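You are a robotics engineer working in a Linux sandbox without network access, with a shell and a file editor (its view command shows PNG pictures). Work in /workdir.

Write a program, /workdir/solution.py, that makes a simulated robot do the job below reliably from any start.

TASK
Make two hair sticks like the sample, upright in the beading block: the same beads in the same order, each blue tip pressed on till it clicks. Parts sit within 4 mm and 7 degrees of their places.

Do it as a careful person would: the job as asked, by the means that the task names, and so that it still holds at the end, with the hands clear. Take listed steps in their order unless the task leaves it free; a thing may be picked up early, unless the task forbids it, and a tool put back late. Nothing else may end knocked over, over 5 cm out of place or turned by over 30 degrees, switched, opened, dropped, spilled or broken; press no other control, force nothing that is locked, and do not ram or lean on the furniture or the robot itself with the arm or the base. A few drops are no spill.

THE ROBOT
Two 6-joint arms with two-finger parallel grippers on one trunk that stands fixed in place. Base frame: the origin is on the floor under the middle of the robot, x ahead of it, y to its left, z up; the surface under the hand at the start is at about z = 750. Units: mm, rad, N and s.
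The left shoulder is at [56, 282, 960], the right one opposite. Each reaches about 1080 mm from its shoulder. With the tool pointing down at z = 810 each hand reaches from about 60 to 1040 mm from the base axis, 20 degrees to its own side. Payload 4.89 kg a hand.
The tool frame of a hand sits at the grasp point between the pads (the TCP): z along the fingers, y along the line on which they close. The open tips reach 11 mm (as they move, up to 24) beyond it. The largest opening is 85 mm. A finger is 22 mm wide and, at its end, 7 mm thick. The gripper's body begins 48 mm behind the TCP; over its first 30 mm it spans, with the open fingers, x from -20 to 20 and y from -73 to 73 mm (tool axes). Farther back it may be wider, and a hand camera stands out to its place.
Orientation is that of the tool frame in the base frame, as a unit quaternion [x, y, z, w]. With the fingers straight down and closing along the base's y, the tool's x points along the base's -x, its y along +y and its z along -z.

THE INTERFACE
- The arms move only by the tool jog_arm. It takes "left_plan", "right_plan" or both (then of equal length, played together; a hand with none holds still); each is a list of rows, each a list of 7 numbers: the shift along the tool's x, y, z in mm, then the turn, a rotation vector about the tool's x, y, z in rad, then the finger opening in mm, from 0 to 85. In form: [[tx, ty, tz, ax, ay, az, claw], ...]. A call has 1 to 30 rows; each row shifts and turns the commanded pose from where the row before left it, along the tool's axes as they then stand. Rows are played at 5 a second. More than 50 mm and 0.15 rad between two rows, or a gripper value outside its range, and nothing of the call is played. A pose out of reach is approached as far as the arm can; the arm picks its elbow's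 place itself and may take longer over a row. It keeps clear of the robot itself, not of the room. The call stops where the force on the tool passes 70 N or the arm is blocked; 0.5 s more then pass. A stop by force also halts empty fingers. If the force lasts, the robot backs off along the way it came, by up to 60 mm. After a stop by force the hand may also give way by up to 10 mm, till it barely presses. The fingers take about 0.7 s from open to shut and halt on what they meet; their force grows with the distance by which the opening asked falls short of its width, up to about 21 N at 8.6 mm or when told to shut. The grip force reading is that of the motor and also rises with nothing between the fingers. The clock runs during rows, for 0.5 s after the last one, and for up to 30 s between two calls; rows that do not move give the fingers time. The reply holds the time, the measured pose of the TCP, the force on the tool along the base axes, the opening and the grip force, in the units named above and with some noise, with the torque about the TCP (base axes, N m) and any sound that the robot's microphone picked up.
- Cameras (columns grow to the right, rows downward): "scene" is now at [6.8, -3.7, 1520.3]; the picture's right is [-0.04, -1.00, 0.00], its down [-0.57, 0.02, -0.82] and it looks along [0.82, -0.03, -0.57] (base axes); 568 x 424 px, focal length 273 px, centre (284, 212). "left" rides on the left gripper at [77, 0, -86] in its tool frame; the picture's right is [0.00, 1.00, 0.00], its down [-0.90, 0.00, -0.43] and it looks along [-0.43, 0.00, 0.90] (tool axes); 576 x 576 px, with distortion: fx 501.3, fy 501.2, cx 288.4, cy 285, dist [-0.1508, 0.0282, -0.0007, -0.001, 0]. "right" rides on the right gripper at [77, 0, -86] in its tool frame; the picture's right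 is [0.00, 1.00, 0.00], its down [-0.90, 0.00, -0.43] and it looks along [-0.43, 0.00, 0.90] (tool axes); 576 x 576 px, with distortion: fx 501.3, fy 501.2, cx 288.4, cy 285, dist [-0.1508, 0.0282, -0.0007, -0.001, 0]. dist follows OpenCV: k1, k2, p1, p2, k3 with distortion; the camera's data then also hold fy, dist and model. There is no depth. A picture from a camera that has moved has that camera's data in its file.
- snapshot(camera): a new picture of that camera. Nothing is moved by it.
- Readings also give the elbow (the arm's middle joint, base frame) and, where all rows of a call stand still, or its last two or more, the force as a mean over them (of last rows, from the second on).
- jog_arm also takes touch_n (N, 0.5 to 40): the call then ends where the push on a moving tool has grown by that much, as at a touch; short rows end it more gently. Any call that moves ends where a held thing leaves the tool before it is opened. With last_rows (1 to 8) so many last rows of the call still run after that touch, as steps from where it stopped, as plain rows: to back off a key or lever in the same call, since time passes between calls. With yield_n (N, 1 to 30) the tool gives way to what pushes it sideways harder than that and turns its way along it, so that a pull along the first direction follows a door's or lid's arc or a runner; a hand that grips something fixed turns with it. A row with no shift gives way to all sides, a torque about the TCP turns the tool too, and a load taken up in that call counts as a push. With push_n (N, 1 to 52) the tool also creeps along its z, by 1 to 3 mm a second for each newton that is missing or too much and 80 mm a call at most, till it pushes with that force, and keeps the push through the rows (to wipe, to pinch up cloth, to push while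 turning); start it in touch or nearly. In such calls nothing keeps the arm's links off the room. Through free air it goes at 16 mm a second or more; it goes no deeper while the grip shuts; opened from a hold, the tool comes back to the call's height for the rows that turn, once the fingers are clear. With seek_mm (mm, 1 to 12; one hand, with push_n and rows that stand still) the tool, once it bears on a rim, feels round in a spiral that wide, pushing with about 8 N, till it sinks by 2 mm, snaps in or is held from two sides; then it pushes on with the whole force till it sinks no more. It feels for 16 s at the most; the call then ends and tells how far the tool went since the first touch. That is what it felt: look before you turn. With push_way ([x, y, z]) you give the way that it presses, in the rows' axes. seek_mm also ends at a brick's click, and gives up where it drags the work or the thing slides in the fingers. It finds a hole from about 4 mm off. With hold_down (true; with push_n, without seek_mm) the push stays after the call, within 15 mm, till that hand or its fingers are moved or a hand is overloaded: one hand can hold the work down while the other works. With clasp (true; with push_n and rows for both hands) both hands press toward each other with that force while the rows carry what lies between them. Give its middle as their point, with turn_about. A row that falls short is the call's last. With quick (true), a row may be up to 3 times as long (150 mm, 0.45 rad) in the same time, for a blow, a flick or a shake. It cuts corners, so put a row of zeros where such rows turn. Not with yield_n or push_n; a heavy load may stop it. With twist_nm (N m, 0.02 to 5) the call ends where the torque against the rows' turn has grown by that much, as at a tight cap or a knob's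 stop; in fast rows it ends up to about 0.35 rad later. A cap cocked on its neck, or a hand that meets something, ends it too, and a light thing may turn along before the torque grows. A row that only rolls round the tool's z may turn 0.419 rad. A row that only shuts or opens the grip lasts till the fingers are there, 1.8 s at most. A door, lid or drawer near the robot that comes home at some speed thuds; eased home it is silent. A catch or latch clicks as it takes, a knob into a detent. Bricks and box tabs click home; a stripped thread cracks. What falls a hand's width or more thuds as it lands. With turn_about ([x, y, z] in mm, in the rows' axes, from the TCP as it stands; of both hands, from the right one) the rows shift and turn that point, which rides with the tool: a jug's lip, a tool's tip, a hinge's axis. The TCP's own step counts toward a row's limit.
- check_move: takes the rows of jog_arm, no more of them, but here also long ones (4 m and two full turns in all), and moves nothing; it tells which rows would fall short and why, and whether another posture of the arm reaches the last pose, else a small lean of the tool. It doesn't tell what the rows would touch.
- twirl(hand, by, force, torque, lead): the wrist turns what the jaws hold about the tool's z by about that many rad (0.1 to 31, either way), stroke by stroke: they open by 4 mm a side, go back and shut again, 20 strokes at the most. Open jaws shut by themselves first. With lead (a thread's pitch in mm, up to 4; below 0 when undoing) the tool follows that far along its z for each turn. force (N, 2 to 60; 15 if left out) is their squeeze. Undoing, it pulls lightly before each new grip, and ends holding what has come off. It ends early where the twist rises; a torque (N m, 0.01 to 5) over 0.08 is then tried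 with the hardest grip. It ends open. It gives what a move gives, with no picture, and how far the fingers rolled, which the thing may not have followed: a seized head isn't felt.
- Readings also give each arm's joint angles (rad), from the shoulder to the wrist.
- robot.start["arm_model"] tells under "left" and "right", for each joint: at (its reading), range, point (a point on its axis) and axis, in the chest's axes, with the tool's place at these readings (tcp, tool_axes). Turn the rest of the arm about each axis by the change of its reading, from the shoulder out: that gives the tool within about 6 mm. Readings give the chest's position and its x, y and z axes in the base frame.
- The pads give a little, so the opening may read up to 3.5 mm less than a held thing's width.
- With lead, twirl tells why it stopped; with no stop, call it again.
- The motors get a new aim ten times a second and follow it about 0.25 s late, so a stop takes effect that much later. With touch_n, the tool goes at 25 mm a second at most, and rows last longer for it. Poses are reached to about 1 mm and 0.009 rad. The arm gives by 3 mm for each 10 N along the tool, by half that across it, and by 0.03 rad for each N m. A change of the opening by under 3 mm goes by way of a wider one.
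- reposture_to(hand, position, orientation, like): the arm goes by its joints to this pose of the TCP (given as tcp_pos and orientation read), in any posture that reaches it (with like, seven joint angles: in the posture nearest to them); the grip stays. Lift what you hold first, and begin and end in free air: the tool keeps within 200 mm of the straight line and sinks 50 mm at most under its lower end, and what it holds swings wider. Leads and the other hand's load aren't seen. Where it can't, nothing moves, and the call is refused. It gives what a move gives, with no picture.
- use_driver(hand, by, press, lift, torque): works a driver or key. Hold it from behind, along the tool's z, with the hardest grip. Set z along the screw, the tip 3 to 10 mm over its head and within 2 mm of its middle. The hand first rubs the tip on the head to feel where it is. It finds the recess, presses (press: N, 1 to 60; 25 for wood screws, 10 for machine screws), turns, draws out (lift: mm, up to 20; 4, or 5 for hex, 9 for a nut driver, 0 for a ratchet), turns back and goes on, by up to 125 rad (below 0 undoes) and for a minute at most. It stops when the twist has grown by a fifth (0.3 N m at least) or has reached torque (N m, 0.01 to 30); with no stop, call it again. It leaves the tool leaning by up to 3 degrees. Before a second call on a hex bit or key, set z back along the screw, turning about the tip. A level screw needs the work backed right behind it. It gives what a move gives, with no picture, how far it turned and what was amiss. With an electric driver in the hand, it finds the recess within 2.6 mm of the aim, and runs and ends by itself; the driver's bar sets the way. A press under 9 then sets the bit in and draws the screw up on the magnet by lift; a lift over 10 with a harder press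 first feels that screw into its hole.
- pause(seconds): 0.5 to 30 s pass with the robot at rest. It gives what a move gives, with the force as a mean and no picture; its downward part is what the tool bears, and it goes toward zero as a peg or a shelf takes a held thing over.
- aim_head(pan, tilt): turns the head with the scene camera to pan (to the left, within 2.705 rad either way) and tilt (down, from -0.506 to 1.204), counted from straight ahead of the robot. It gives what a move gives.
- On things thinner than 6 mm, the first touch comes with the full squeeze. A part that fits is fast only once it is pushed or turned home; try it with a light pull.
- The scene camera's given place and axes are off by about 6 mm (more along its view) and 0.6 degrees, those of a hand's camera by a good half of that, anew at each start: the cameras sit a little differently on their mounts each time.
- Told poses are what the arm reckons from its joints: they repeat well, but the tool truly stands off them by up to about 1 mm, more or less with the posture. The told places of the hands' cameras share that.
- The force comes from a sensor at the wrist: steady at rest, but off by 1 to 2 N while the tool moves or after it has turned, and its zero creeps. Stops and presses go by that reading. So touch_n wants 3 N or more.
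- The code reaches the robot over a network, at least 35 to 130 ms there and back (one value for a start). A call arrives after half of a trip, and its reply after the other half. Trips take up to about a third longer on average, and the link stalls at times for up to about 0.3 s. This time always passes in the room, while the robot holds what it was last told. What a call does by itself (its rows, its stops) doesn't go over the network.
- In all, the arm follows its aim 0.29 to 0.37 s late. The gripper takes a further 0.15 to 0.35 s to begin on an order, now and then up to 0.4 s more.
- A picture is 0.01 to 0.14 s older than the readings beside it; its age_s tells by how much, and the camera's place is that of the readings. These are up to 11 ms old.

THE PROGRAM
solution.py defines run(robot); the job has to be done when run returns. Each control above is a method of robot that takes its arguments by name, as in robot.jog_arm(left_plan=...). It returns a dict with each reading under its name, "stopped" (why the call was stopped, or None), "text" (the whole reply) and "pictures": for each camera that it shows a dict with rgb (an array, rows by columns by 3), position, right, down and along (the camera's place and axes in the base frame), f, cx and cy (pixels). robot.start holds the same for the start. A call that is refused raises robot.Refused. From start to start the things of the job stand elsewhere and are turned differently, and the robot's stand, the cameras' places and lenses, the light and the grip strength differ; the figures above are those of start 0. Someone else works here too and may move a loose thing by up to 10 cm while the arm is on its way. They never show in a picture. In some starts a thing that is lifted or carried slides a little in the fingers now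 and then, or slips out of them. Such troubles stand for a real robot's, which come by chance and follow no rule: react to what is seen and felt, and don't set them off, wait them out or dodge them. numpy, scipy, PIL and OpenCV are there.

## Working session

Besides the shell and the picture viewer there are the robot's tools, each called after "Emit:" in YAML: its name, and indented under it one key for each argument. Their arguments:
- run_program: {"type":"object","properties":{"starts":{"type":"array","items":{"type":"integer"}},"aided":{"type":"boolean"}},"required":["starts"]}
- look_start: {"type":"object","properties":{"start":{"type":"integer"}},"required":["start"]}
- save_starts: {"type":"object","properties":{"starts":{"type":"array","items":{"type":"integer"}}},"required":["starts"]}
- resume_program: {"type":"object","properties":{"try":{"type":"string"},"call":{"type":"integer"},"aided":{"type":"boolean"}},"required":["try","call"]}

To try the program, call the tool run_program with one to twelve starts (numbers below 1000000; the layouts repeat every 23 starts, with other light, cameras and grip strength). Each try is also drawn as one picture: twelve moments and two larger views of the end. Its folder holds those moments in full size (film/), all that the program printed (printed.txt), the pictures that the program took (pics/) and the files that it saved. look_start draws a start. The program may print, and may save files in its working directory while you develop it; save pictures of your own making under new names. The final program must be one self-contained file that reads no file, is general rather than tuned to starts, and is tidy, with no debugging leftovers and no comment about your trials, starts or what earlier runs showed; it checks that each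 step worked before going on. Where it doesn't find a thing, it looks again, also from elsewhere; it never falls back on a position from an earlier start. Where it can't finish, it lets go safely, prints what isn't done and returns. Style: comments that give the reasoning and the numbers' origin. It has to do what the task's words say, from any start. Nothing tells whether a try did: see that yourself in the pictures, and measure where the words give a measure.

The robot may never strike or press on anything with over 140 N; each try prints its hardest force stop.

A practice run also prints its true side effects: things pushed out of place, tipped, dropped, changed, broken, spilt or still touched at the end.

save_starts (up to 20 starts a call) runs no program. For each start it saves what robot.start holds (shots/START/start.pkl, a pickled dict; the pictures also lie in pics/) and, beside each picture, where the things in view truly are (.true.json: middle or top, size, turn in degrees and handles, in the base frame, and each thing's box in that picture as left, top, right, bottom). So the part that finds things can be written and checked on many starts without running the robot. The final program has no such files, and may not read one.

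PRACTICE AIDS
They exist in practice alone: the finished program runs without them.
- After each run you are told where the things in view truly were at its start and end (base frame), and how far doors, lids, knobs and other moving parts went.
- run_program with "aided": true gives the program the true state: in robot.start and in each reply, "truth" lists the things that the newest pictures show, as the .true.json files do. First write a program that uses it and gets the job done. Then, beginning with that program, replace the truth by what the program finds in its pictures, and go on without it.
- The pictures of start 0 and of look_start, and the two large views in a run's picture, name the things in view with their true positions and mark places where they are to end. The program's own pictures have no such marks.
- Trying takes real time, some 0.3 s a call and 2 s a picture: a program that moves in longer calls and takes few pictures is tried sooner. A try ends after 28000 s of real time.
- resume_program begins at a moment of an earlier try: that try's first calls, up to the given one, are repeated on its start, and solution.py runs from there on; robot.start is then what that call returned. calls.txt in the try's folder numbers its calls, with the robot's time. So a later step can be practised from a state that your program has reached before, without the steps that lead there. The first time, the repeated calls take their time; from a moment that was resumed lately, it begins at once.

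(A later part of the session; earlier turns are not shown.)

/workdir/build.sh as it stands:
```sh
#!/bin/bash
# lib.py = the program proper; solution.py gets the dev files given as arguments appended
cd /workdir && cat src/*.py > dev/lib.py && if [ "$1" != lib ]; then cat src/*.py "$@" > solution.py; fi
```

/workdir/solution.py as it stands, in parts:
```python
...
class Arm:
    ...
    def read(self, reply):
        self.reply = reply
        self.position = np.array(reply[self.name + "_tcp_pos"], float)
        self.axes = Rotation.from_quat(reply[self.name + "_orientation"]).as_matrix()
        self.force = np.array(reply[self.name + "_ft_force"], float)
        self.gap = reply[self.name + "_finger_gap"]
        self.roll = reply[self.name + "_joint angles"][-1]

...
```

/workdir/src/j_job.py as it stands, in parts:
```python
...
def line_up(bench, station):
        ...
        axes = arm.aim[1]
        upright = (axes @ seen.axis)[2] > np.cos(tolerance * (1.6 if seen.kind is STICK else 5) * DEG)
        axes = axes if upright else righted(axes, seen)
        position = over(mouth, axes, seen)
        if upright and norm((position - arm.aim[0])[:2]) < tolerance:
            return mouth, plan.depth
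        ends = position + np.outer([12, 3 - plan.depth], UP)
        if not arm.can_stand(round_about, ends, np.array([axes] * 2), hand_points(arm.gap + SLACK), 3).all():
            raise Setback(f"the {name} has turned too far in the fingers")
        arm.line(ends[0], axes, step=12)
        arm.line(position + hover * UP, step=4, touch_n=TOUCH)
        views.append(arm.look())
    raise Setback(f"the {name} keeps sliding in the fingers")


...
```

View /tmp/m.png

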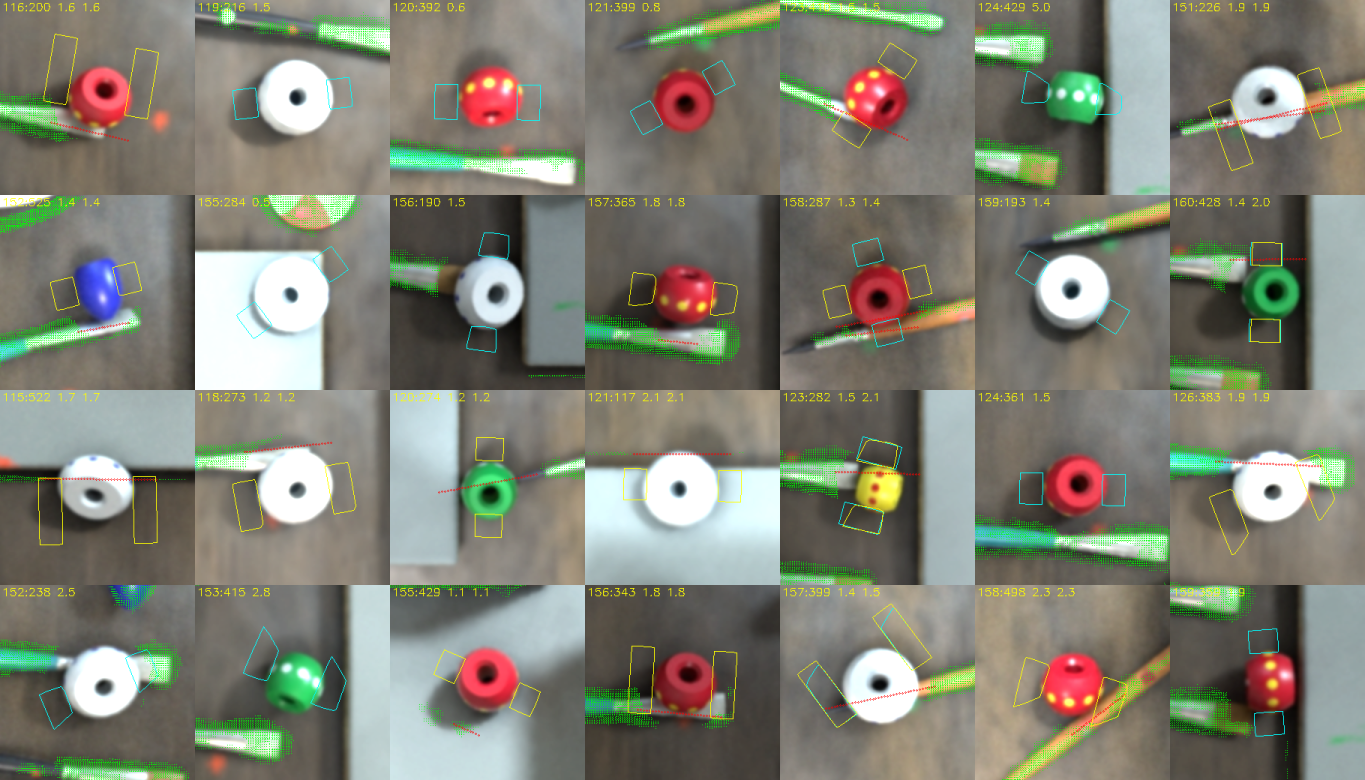

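```bash
cd /workdir; sed -i 's/has turned too far in the fingers/has slid too far in the fingers/' src/j_job.py; cat src/g_arm.py
```

```text
# ---------------------------------------------------------------------------
# The arms
# ---------------------------------------------------------------------------
# Link lengths, from robot.start["arm_model"].
UPPER_ARM, FOREARM, WRIST_OFFSET, WRIST_LINK, HAND_LENGTH = 425.0, 392.0, 134.0, 100.0, 242.0
STRETCH_LIMIT = UPPER_ARM + FOREARM - 8  # leaves the elbow bent by 16 degrees
ROLL_LIMIT = 3.0  # the last joint ends at 3.054
ROW_SHIFT, ROW_TURN = 30.0, 0.13  # a row may shift by 50 and turn by 0.15


@dataclass
class Posture:
    """How an arm stands for a stack of tool poses."""
    reachable: np.ndarray
    stretch: np.ndarray  # distance from the shoulder to the first wrist joint
    roll: np.ndarray  # angle of the last joint
    balls: np.ndarray  # centres of balls that enclose the arm, from the fingers to the elbow

    # The forearm's housing reaches some 85 mm past the first wrist joint.
    RADII = np.array([55, 80, 30, 60, 65, 65, 90, 65, 65, 65, 80])
    BEYOND_HAND = slice(5, 9)


class Arm:
    """One arm with its hand and camera."""

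    def __init__(self, robot, name):
        self.robot, self.name = robot, name
        self.side = 1 if name == "left" else -1
        self.shoulder = np.add(robot.start["chest position"], robot.start["arm_model"][name]["point"][0])
        self.other = None
        self.mount = np.zeros(6)  # see View.set_mount
        self.balance = np.ones(3)  # gains that take out the camera's colour cast
        self.held = None  # the Part in the fingers, in the tool frame
        self.read(robot.start)
        self.aim = self.position, self.axes  # rows count from the commanded pose
        self.claw = min(self.gap, OPEN)

    def read(self, reply):
        self.reply = reply
        self.position = np.array(reply[self.name + "_tcp_pos"], float)
        self.axes = Rotation.from_quat(reply[self.name + "_orientation"]).as_matrix()
        self.force = np.array(reply[self.name + "_ft_force"], float)
        self.gap = reply[self.name + "_finger_gap"]
        self.roll = reply[self.name + "_joint angles"][-1]

    @property
    def shut(self):
        """Whether the fingers have closed on nothing; even the 5 mm pin keeps them farther apart."""
        return self.gap < 1.4

    def look(self):
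        picture = self.robot.snapshot(camera=self.name)["pictures"][self.name]
        return View(picture, self)

    # Kinematics and clearance, for stacks of poses.

    def wrist(self, positions, pointing):
        """The wrist's centre, the normal of the arm's plane and the wrist link's direction."""
        centre = positions - HAND_LENGTH * pointing
        out = centre - self.shoulder
        aside = np.arcsin(np.minimum(WRIST_OFFSET / norm(out[..., :2]), 1))
        normal = heading(np.arctan2(out[..., 1], out[..., 0]) + self.side * aside + np.pi / 2)
        return centre, normal, np.cross(across(pointing, normal), normal)

    def posture(self, positions, axes):
        x, z = axes[..., 0], axes[..., 2]
        centre, normal, link = self.wrist(positions, z)
        inner = centre - WRIST_LINK * link
        outer = inner + self.side * WRIST_OFFSET * normal
        stretch = norm(outer - self.shoulder)
        line = unit(outer - self.shoulder)
        along = (stretch ** 2 + UPPER_ARM ** 2 - FOREARM ** 2) / (2 * stretch)
        rise = np.sqrt(np.maximum(UPPER_ARM ** 2 - along ** 2, 0))
        elbow = self.shoulder + along[..., None] * line + rise[..., None] * across(UP, line)
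        roll = np.arctan2(self.side * dot(np.cross(link, x), z), -dot(link, x))
        # The wrist is singular where the tool points along the plane's normal.
        reachable = ((stretch < STRETCH_LIMIT) & (stretch > 220) & (abs(roll) < ROLL_LIMIT)
                     & (abs(dot(z, normal)) < np.cos(20 * DEG)))
        balls = [positions - 15 * z, positions - 70 * z, positions + 82 * x - 97 * z, positions - 160 * z,
                 centre, inner] + [outer + t * (elbow - outer) for t in (0, 0.25, 0.5, 0.75, 1)]
        return Posture(reachable, stretch, roll, np.stack(balls, -2))

    def rolled(self, positions, pointing, roll):
        """The tool axes that go with a direction of the fingers and an angle of the last joint."""
        link = self.wrist(positions, pointing)[2]
        roll = np.asarray(roll)[..., None]
        x = self.side * np.sin(roll) * np.cross(pointing, link) - np.cos(roll) * link
        return np.stack([x, np.cross(pointing, x), pointing], -1)

    def can_stand(self, terrain, positions, axes, hand, margin, alone=True):
        """Which poses the arm reaches with `margin` mm to spare; if `alone`, once the other has parked."""
        posture = self.posture(positions, axes)
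        others = self.other.posture(*(self.other.parking if alone else self.other.aim)).balls
        apart = norm(posture.balls[:, :, None] - others) - Posture.RADII[:, None] - Posture.RADII
        good = posture.reachable & (apart.min((1, 2)) > margin)
        dip, round_about = grid(np.array([25, 50, 70, 88]) * DEG, np.arange(0, 360, 24) * DEG)
        underside = heading(round_about) * np.cos(dip)[:, None] - UP * np.sin(dip)[:, None]
        links = Posture.BEYOND_HAND
        for some in np.array_split(np.flatnonzero(good), good.sum() // 300 + 1):  # bounds the memory
            arm = posture.balls[some, links, None] + Posture.RADII[links, None, None] * underside
            room = np.minimum(terrain.headroom(placed(hand, positions[some], axes[some]), margin).min(1),
                              terrain.headroom(arm, 12).min((1, 2)))
            good[some] = room > margin / 2
        return good

    # Moving.

    def play(self, poses, **options):
        """Move through poses, one to a row. Returns why the arm stopped early, or None."""
        for first in range(0, len(poses), 30):
            rows = []
            position, axes = self.aim
            for to_position, to_axes in poses[first:first + 30]:
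                row = [*(axes.T @ (to_position - position)), *rotvec(axes.T @ to_axes), self.claw]
                rows.append([float(value) for value in row])
                position, axes = to_position, to_axes
            try:
                self.read(self.robot.jog_arm(**{self.name + "_plan": rows}, **options))
            except self.robot.Refused as refusal:
                raise Setback(f"a move was refused: {refusal}") from refusal
            if self.reply["stopped"]:
                self.aim = self.position, self.axes
                return self.reply["stopped"]
            self.aim = position, axes
        return None

    def line(self, position, axes=None, step=20.0, **options):
        """Move straight to a pose, `step` mm to a row. Returns as play does."""
        start, start_axes = self.aim
        swing = np.zeros(3) if axes is None else rotvec(start_axes.T @ axes)
        rows = int(max(norm(position - start) / step, norm(swing) / ROW_TURN)) + 1
        return self.play([(start + (position - start) * t, start_axes @ turn(swing * t))
                          for t in np.arange(1, rows + 1) / rows], **options)

    def settle(self, rows=1):
        """Stand still, so that the lagging arm arrives and a picture fits its readings."""
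        self.play([self.aim] * rows)

    def set_claw(self, opening):
        self.claw = float(opening)
        self.settle(2)

    def sweep(self, corners, spacing):
        """Poses along straight legs between corners (position, finger direction, roll).

        The last joint's angle is interpolated rather than the orientation, so
        the wrist takes the way round that stays within its range. Each leg
        ends with a still row, or the lagging arm would cut the corner.
        """
        legs = []
        for (p0, z0, roll0), (p1, z1, roll1) in zip(corners, corners[1:]):
            # Moving sideways swings the arm, and the tool with it: 1 rad in 350 mm at the most.
            swing = abs(roll1 - roll0) + 1.3 * np.arccos(np.clip(z0 @ z1, -1, 1)) + norm(p1 - p0) / 350
            rows = int(max(norm(p1 - p0) / spacing, swing / ROW_TURN * ROW_SHIFT / spacing)) + 1
            t = np.minimum(np.arange(1, rows + 2) / rows, 1)[:, None]
            positions = p0 + (p1 - p0) * t
            legs.append((positions, self.rolled(positions, unit(z0 + (z1 - z0) * t),
                                                roll0 + (roll1 - roll0) * t[:, 0])))
        return np.concatenate([p for p, _ in legs]), np.concatenate([a for _, a in legs])

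    def ways(self, ends):
        """Ways between two corners: straight, or over the top at some level."""
        ways = [ends]
        levels = np.arange(min(p[2] for p, _, _ in ends), 1100, 45)
        for level, back, back_at_end, rise in itertools.product(levels, (0, 70, 160), (0, 70, 160), (0, 1)):
            # Drawing back toward the shoulder gains reach, and room to turn the hand in.
            sides = []
            for (p, z, roll), pull in zip(ends, (back, back_at_end)):
                high = at_height(p, max(level, p[2]))
                sides.append([(high if rise else p, z, roll),
                              (high + pull * across(self.shoulder - p, UP), z, roll)])
            ways.append([ends[0], *sides[0], *sides[1][::-1], ends[1]])
        return [[b for a, b in zip([None] + way, way) if a is None or norm(b[0] - a[0]) > 0 or b[1] is not a[1]]
                for way in ways]

    @staticmethod
    def detours(ends):
        """Ways that swerve and tilt the hand at random, for ends that are hemmed in at the edge of the reach."""
        dice = np.random.default_rng(0)
        return [[ends[0], *[(at_height(p + dice.normal(0, 40, 3), max(level, p[2])),
                             unit(z + dice.normal(0, 0.25, 3)), roll) for p, z, roll in ends], ends[1]]
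                for level in dice.uniform(BLOCK_Z + 60, 1100, 600)]

    @property
    def bulk(self):
        """Points on the hand and on what it holds."""
        return np.concatenate([hand_points(self.gap)] + ([self.held.surface[::5]] if self.held else []))

    def get_clear(self, terrain):
        """Rise out of a tight spot. At the edge of the reach, draw back along the fingers instead."""
        position, axes = self.aim
        poses = []
        while len(poses) < 12 and not self.can_stand(terrain, position[None], axes[None], self.bulk, 4)[0]:
            steps = position + 12 * np.array([UP, -axes[:, 2], -across(axes[:, 2], UP)])
            reachable = self.posture(steps, np.array([axes] * 3)).reachable
            if not reachable.any():
                break
            position = steps[np.argmax(reachable)]
            poses.append((position, axes))
        self.play(poses)

    def is_free(self, terrain, corners, hand, margins):
        """Whether a way is free. Its ends may lie close to things; the margins grow away from them."""
        positions, turns = self.sweep(corners, 10)
        if not self.posture(positions, turns).reachable.all():
            return False
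        distances, plumb = [], []
        for position, axes in (self.aim, (positions[-1], turns[-1])):
            way, swing = positions - position, abs(turns - axes).max((1, 2))
            distances.append(norm(way) + 100 * swing)
            plumb.append((norm(way[:, :2]) < 0.5) & (way[:, 2] > 0) & (swing < 0.01))
        zones = np.where(np.any(plumb, 0), -1, np.digitize(np.min(distances, 0), (20, 60)))
        return all(self.can_stand(terrain, positions[zones == zone][::stride], turns[zones == zone][::stride],
                                  hand, margin, alone=False).all()
                   for stride in (5, 1) for zone, margin in enumerate(margins))

    def find_way(self, terrain, position, axes):
        """The corners of a short free way to a pose, a roomy one if there is one."""
        ends = [(p, a[:, 2], float(self.posture(p, a).roll)) for p, a in (self.aim, (position, axes))]
        hand = self.bulk
        for ways, margins in itertools.product((self.ways, self.detours), ((3, 12, 24), (1, 6, 8))):
            for way in sorted(ways(ends), key=lambda way: sum(norm(b[0] - a[0]) for a, b in zip(way, way[1:]))):
                if self.is_free(terrain, way, hand, margins):
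                    return way
        raise Setback(f"the {self.name} arm has no free way to {position.round()}")

    def travel(self, terrain, position, axes, claw=None):
        """Go to a pose through free air. To keep the hand slim on the way, the fingers close first or open last."""
        self.get_clear(terrain)
        if claw is not None and claw < self.claw:
            self.set_claw(claw)
        corners = self.find_way(terrain, position, axes)
        stopped = self.play(list(zip(*self.sweep(corners, ROW_SHIFT))))
        if stopped or norm(self.position - position) > 4:
            self.aim = self.position, self.axes
            raise Setback(f"the {self.name} arm did not arrive: {stopped or 'it fell short'}")
        # Each arrival scatters by half a mm. Following a third of it removes only the lasting part.
        self.aim = position + (self.position - position) / 3, axes @ turn(rotvec(axes.T @ self.axes) / 3)
        if claw is not None and claw > self.claw:
            self.set_claw(claw)

    @property
    def parking(self):
        """A pose in front of the shoulder, high above the table and out of the other arm's way."""
        position = self.shoulder + (400, 0, 130)
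        return position, self.rolled(position, unit([0.3, 0, -1]), np.clip(self.roll, -2.8, 2.8))

    @property
    def parked(self):
        return norm(self.position - self.parking[0]) < 5

    def outlooks(self, terrain, target, distance, axes, spread=0.0):
        """Of a stack of tool axes, those with which the camera can face a target, and the tool's positions.

        With a spread each has three positions, that far round the line of sight.
        """
        ring = heading(np.array([30, 150, 270]) * DEG) * spread if spread else np.zeros((1, 3))
        positions = placed(-CAMERA_PLACE - (distance * UP - ring) @ CAMERA_AXES, target, axes)
        for k in range(len(ring)):
            good = self.can_stand(terrain, positions[:, k], axes, hand_points(OPEN, 25), 14)
            positions, axes = positions[good], axes[good]
        return positions, axes

    def viewpoint(self, terrain, target, distance, spread, wanted=-UP):
        """Where best to take three pictures of a target, looking along `wanted`: (cost, positions, axes)."""
        facing, lean = grid(np.arange(0, 360, 10) * DEG, np.arange(-54, 67, 8) * DEG)
        positions, axes = self.outlooks(terrain, target, distance, tool_axes(heading(facing), lean), spread)
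        if not len(axes):
            return np.inf, None, None
        blocked = terrain.hides(target, positions + (axes @ CAMERA_PLACE)[:, None], 28, 12).sum(1)
        cost = (4 * np.arccos(np.clip(axes @ CAMERA_AXES[2] @ wanted, -1, 1)) ** 2 + blocked
                + self.effort(positions[:, 0], axes))
        best = np.argmin(cost)
        return cost[best], positions[best], axes[best]

    def effort(self, positions, axes):
        """A small cost for poses that need a long roll of the wrist, or lie near the joints' limits."""
        posture = self.posture(positions, axes)
        return (0.1 * abs(posture.roll - self.roll) + np.maximum(abs(posture.roll) - 2.6, 0)
                + np.maximum(posture.stretch - 740, 0) / 120)
```

```bash
cd /workdir; sed -n 140,400p src/e_parts.py
```

```text
    rays = view.place - rim
    at_near_end = rim + rays * (2 * norm(half)[:, None] / (dot(rays, axes[:, None]) + 1e-6))[..., None]
    in_sight = np.clip(1 + 3 * (radius - norm(at_near_end - (centres + half)[:, None])), 0, 1)
    far = Edge(view, rim, pixels)
    return 0.7 * face.mean(face.strength) + 0.4 * far.mean(far.strength * in_sight[:, 1:])


def uppermost(beads):
    """The kind of the last thing on a pin, and how far its centre lies under the pin's end."""
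    last = beads[-1] if beads else COLLAR
    return last, STICK_LENGTH - COLLAR_END - sum(kind.length for kind in beads) + last.length / 2


def match_stick(views, ends, axes, width, length, beads):
    """As match, for the last `length` mm of a stick whose pin ends at `ends`."""
    last, depth = uppermost(beads)
    total = match(last, views, ends - depth * axes, axes, max(width, 0.6 * bool(beads)))  # beads have some play
    if not views[0].of_held_part:  # a held stick's pin runs out of the picture
        weight = 1 if beads else 0.5  # a bright bead says more than the dark collar
        total = weight * total + match(PIN_END, views, ends - PIN_END.length / 2 * axes, axes, width)
    depths = np.linspace(2, length - 1, 24)
    radii = np.interp(STICK_LENGTH / 2 - depths, *STICK.profile.T)[:, None]
    spine = ends[:, None] - depths[:, None] * axes[:, None]
    for view, side in itertools.product(views, (1, -1)):
        aside = np.cross(axes, unit(ends - view.place))
        edge = Edge(view, spine + side * radii * unit(aside)[:, None], max(width * view.scale(ends[0]), 0.8))
        step = np.where(depths[1:] < STICK_LENGTH - COLLAR_END, edge.step(BRASS), edge.step(BROWN))
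        weight = np.minimum(norm(aside) * length / 10, 1)  # seen from its end, a short pin hardly has sides
        total += weight * edge.mean(edge.strength + side * step) / (2 * len(views))
    return total / 2.5


def refine(part, views, width, shift, swing, rounds=6, expected=None):
    """Improve a pose that may be off by about `shift` mm and `swing` rad.

    What the pictures leave open is settled by the expected pose, if there is one.
    """
    first = across(np.array([0.8, 0.59, 0.11]), part.axis)
    sideways = np.array([first, np.cross(part.axis, first)])

    def score(trials):
        centres, axes = trials[:, :3], unit(part.axis + trials[:, 3:] @ sideways)
        fits = match(part.kind, views, centres, axes, width)
        if expected is not None:
            fits -= 0.06 * np.log1p((norm(centres - expected.centre) / 1.5) ** 2)
            firmness = 0.16 if part.kind is TIP else 0.06  # from above, a tip's outline says little of its tilt
            fits -= firmness * np.log1p((norm(axes - expected.axis) / 0.08) ** 2)
            if part.kind is not STICK:  # one picture hardly tells its distance
                fits -= 0.007 * ((centres - expected.centre) @ unit(expected.centre - views[0].place)) ** 2
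        return fits

    best, clarity = climb(score, [*part.centre, 0, 0], [*np.broadcast_to(shift, 3), swing, swing], rounds, 100)
    return Part(part.kind, best[:3], unit(part.axis + best[3:] @ sideways), clarity)


def judged(part, views):
    """The part with its credit: how clearly its colour fills its outline and ends there.

    True parts get 0.4 to 1, painted look-alikes about 0.
    """
    values = []
    for view in views:
        if part.kind is STICK:  # judged by its pin, since its wood is much like the table's
            colour, hubs = BRASS, part.at(np.linspace(COLLAR_END + 8, STICK_LENGTH - 3, 30) - STICK_LENGTH / 2)
            spokes = np.outer([1, -1] * 15, PIN_END.radius * unit(np.cross(part.axis, part.centre - view.place)))
        else:
            colour, hubs = part.kind.colour, part.centre
            spokes = outline(part.kind, view, part.centre[None], part.axis[None])[0] - hubs
        inside = np.concatenate([hubs + 0.6 * spokes, hubs + 0.75 * spokes])
        outside = hubs + spokes + 1.6 * unit(spokes)
        if view.shows(inside).mean() > 0.7 and view.shows(outside).mean() > 0.3:
            inner, outer = (sample(view.soft(0.7, colour), view.project(points[view.shows(points)]))
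                            for points in (inside, outside))
            values.append(np.percentile(inner, 25) - np.percentile(outer, 65))
    boost = 2 if part.kind.colour is WHITE else 1  # the grey board is itself half white
    return replace(part, credit=boost * float(np.median(values or [0])))


def fit_part(kind, views, near, thorough=True):
    """The pose of a part that lies within a few mm of a place, however it is turned."""
    rank = np.arange(300) + 0.5  # directions spread evenly along a spiral; a bead needs only the upper half
    rise = 1 - rank / (150 if kind is TIP else 300)
    axes = heading(2.4 * rank) * np.sqrt(1 - rise ** 2)[:, None] + rise[:, None] * UP
    scores = match(kind, views, np.tile(near, (len(axes), 1)), axes, 1.0)
    if not thorough:
        return judged(refine(Part(kind, near, axes[np.argmax(scores)]), views, 0.9, 1.0, 0.15, 4), views)
    starts = [UP, axes[np.argmax(scores - 100 * (abs(rise) > 0.08))]]  # standing and lying are likeliest
    for _ in range(3):
        closeness = axes @ np.transpose(starts)
        tried = (closeness if kind is TIP else abs(closeness)).max(1) > np.cos(30 * DEG)
        starts.append(axes[np.argmax(scores - 100 * tried)])
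    fits = [refine(refine(Part(kind, near, axis), views, 0.9, (0.8, 0.8, 1.8), 0.1, 4), views, 0.4, 0.25, 0.08, 4)
            for axis in starts]
    return judged(refine(max(fits, key=lambda fit: fit.clarity), views, 0.35, 0.15, 0.03), views)


def fit_held(expected, views):
    """The pose of a part in the fingers, in the tool frame. It may have slid from where it was."""
    views = [view.from_tool() for view in views]
    kind = expected.kind
    swing = 3 / kind.length
    # It can slide between the pads, and pivot about the line on which they close.
    along, aside, angle = grid(np.arange(-9, 10, 1.5), [0] if kind is STICK else np.arange(-9, 10, 1.5),
                               np.arange(-0.3, 0.3, 0.01) if kind is STICK else np.arange(-0.8, 0.9, 0.2))
    axes = turn(np.outer(angle, (0, 1, 0))) @ expected.axis
    pivot = ((0, 0, 19) - expected.centre) @ expected.axis
    centres = expected.at(pivot + along) + np.outer(aside, np.cross(expected.axis, (0, 1, 0))) - pivot * axes
    best = np.argmax(match(kind, views, centres, axes, 1.0))
    slid = refine(Part(kind, centres[best], axes[best]), views, 0.8, 0.6, swing / 2, 4, expected)
    fits = [refine(start, views, 0.35, 0.4, swing / 3, 9, expected) for start in (expected, slid)]
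    fit = max(fits, key=lambda fit: fit.clarity)
    if kind is STICK:  # all depends on its point
        fit.clarity = min(fit.clarity, match(POINT, views, fit.at([(POINT.length - kind.length) / 2]),
                                             fit.axis[None], 0.4)[0])
    return fit


def refind(part, view):
    """The part as one more picture shows it: shifted sideways at the most."""
    for width, shift in ((0.9, 1.0), (0.4, 0.3)):
        part = refine(part, [view], width, (shift, shift, 0), 0)
    return judged(part, [view])


def fit_pin(views, hole, beads):
    """The end of the pin that stands in a hole, and the last thing on it, as parts."""
    pivot = hole - 5 * UP  # the stick rocks about the hole's narrow mouth
    expected = end = at_height(hole, PIN_Z)
    for width, spread in ((1.0, 1.5), (0.35, 0.35)):
        def score(ends):
            bare = PIN_Z - STACK_Z - sum(kind.length for kind in beads)
            return (match_stick(views, ends, unit(ends - pivot), width, bare, beads)
                    - 0.04 * np.log1p((norm(ends - expected) / 1.5) ** 2))
        end, clarity = climb(score, end, [spread] * 3, 6)
    axis = unit(end - pivot)
    last, depth = uppermost(beads)
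    pin = Part(PIN_END, end - PIN_END.length / 2 * axis, axis, clarity)
    return pin, refine(Part(last, end - depth * axis, axis), views, 0.5, 0.3, 0, 3)


def fit_upright_tip(views, near):
    """The tip that sits on a stick within a centimetre or so of a place."""
    tip = Part(TIP, near, UP)
    for width, shift in ((2.5, 6.0), (0.9, 1.2), (0.4, 0.3)):
        tip = refine(tip, views, width, shift, 0)
    return judged(tip, views)


# ---------------------------------------------------------------------------
# Finding things in pictures
# ---------------------------------------------------------------------------
def patches(view, colour):
    """Convex outlines of patches of a colour, for strict and for lax ideas of that colour."""
    alike = view.soft(0.7, colour) * view.unhidden
    for threshold in np.arange(0.3, 0.96, 0.06):
        mask = (alike > threshold).astype(np.uint8)
        for contour in cv2.findContours(mask, cv2.RETR_LIST, cv2.CHAIN_APPROX_SIMPLE)[0]:
            if cv2.contourArea(contour, oriented=True) < -40:  # neither a speck nor a hole's edge
                yield cv2.convexHull(contour)


def blobs(kind, view, z):
    """Pixels of compact patches that have a kind's colour and, at the level z, its size."""
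    found = []
    for hull in patches(view, kind.colour):
        moments = cv2.moments(hull)
        pixel = np.array([moments["m10"], moments["m01"]]) / moments["m00"]
        radius = kind.radius * view.scale(view.on_plane(pixel, z))
        size = moments["m00"] / (np.pi * radius ** 2)
        if 0.5 < size < 1.9 and cv2.minEnclosingCircle(hull)[1] < 1.75 * radius:
            found.append((abs(size - 1.05), pixel, radius))
    kept = []
    for _, pixel, radius in sorted(found, key=lambda blob: blob[0]):
        if all(norm(pixel - other) > radius for other in kept):
            kept.append(pixel)
    return kept


def triangulate(views, pixels):
    """The point nearest to the rays of a pixel in each view."""
    rays = [unit(view.on_plane(pixel, 0) - view.place) for view, pixel in zip(views, pixels)]
    squares = [np.eye(3) - np.outer(ray, ray) for ray in rays]
    return np.linalg.solve(sum(squares), sum(square @ view.place for square, view in zip(squares, views)))


def sightings(kind, views, low, high):
    """Places between two levels where patches of a kind's colour line up in two pictures or more."""
    middle = (low + high) / 2
    seen = [(view, pixel) for view in views for pixel in blobs(kind, view, low)]
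    found = []
    for (view_a, a), (view_b, b) in itertools.combinations(seen, 2):
        if view_a is not view_b and norm(view_a.on_plane(a, middle) - view_b.on_plane(b, middle)) < (high - low) / 2:
            place = triangulate([view_a, view_b], [a, b])
            agree = {view: pixel for view, pixel in seen if norm(view.project(place) - pixel) < 3 * view.scale(place)}
            if len(agree) > 1:
                found.append((len(agree), triangulate(agree, agree.values())))
    kept = []
    for _, place in sorted(found, key=lambda sighting: -sighting[0]):
        if low < place[2] < high and all(norm((place - other)[:2]) > kind.radius for other in kept):
            kept.append(place)
    return kept


def lying_sticks(views):
    """Sticks, found by their brass pins."""
    pin = STICK_LENGTH - COLLAR_END
    sticks, tried = [], []
    for view in views:
        for hull in patches(view, BRASS):
            corners = view.on_plane(hull[:, 0], BOARD_Z + 10)
            middle, sides, angle = cv2.minAreaRect(corners[:, :2].astype(np.float32))
            middle = at_height(middle, BOARD_Z + 10)
            showing = [v for v in views if v.shows(corners).all()]
            if (abs(max(sides) - pin) > 12 or min(sides) > 9 or len(showing) < 2
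                    or any(norm(middle - other) < 12 for other in tried)):
                continue
            tried.append(middle)
            along = heading(np.radians(angle + 90 * (sides[1] > sides[0])))
            way, rise = grid((1, -1), np.arange(-16, 30, 2))
            axes = np.outer(way, along)
            centres = middle + np.outer(rise, unit(view.place - middle)) - COLLAR_END / 2 * axes
            best = np.argmax(match(STICK, showing, centres, axes, 1.5))
            rough = refine(Part(STICK, centres[best], axes[best]), showing, 1.2, 1.5, 0.04, 8)
            sticks.append(judged(refine(rough, showing, 0.45, 0.4, 0.008, 8), showing))
    return sticks


def loose_parts(kind, views, jig, thorough):
    """Whatever may be a part of a kind, lying on the table or on the jig."""
    if kind is STICK:
        return lying_sticks(views)
    parts = []
    for place in sightings(kind, views, TABLE_Z - 6, BLOCK_Z + 22):
        showing = [view for view in views if view.shows(place)]
        if showing and jig.headroom(place, 6) < 26:
            parts.append(fit_part(kind, showing, place, thorough))
    return parts


def read_stick(views, place):
    """The tip of an upright beaded stick near a place, and the beads under it from the bottom up."""
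    tip = fit_upright_tip(views, place)
    if not tip.genuine:
        raise Setback(f"no blue tip is seen near {place.round()}")
    beads, level = [], tip.at(-TIP.length / 2)
    while True:
        alike = {kind: [] for kind in BEADS}
        for kind, view in itertools.product(BEADS, views):
            waist = circle(level - 0.5 * kind.length * UP, UP, kind.radius, 48)
            waist = waist[(waist - level) @ across(view.place - level, UP) > 0.6 * kind.radius]
            band = np.concatenate([waist - 2.5 * UP, waist, waist + 2.5 * UP])
            alike[kind].append(np.median(likeness(kind.colour, view.colours(band))))
        kind = max(BEADS, key=lambda kind: np.mean(alike[kind]))
        if np.mean(alike[kind]) < 0.25 or level[2] - kind.length < STACK_Z - 5:
            return tip, beads
        beads.insert(0, kind)
        level = level - kind.length * UP
```

```bash
cd /workdir; awk 'length>120' src/*.py; ./build.sh dev/rec.py; python3 -c "import ast;ast.parse(open('solution.py').read())"
```

```text
(no output)
```

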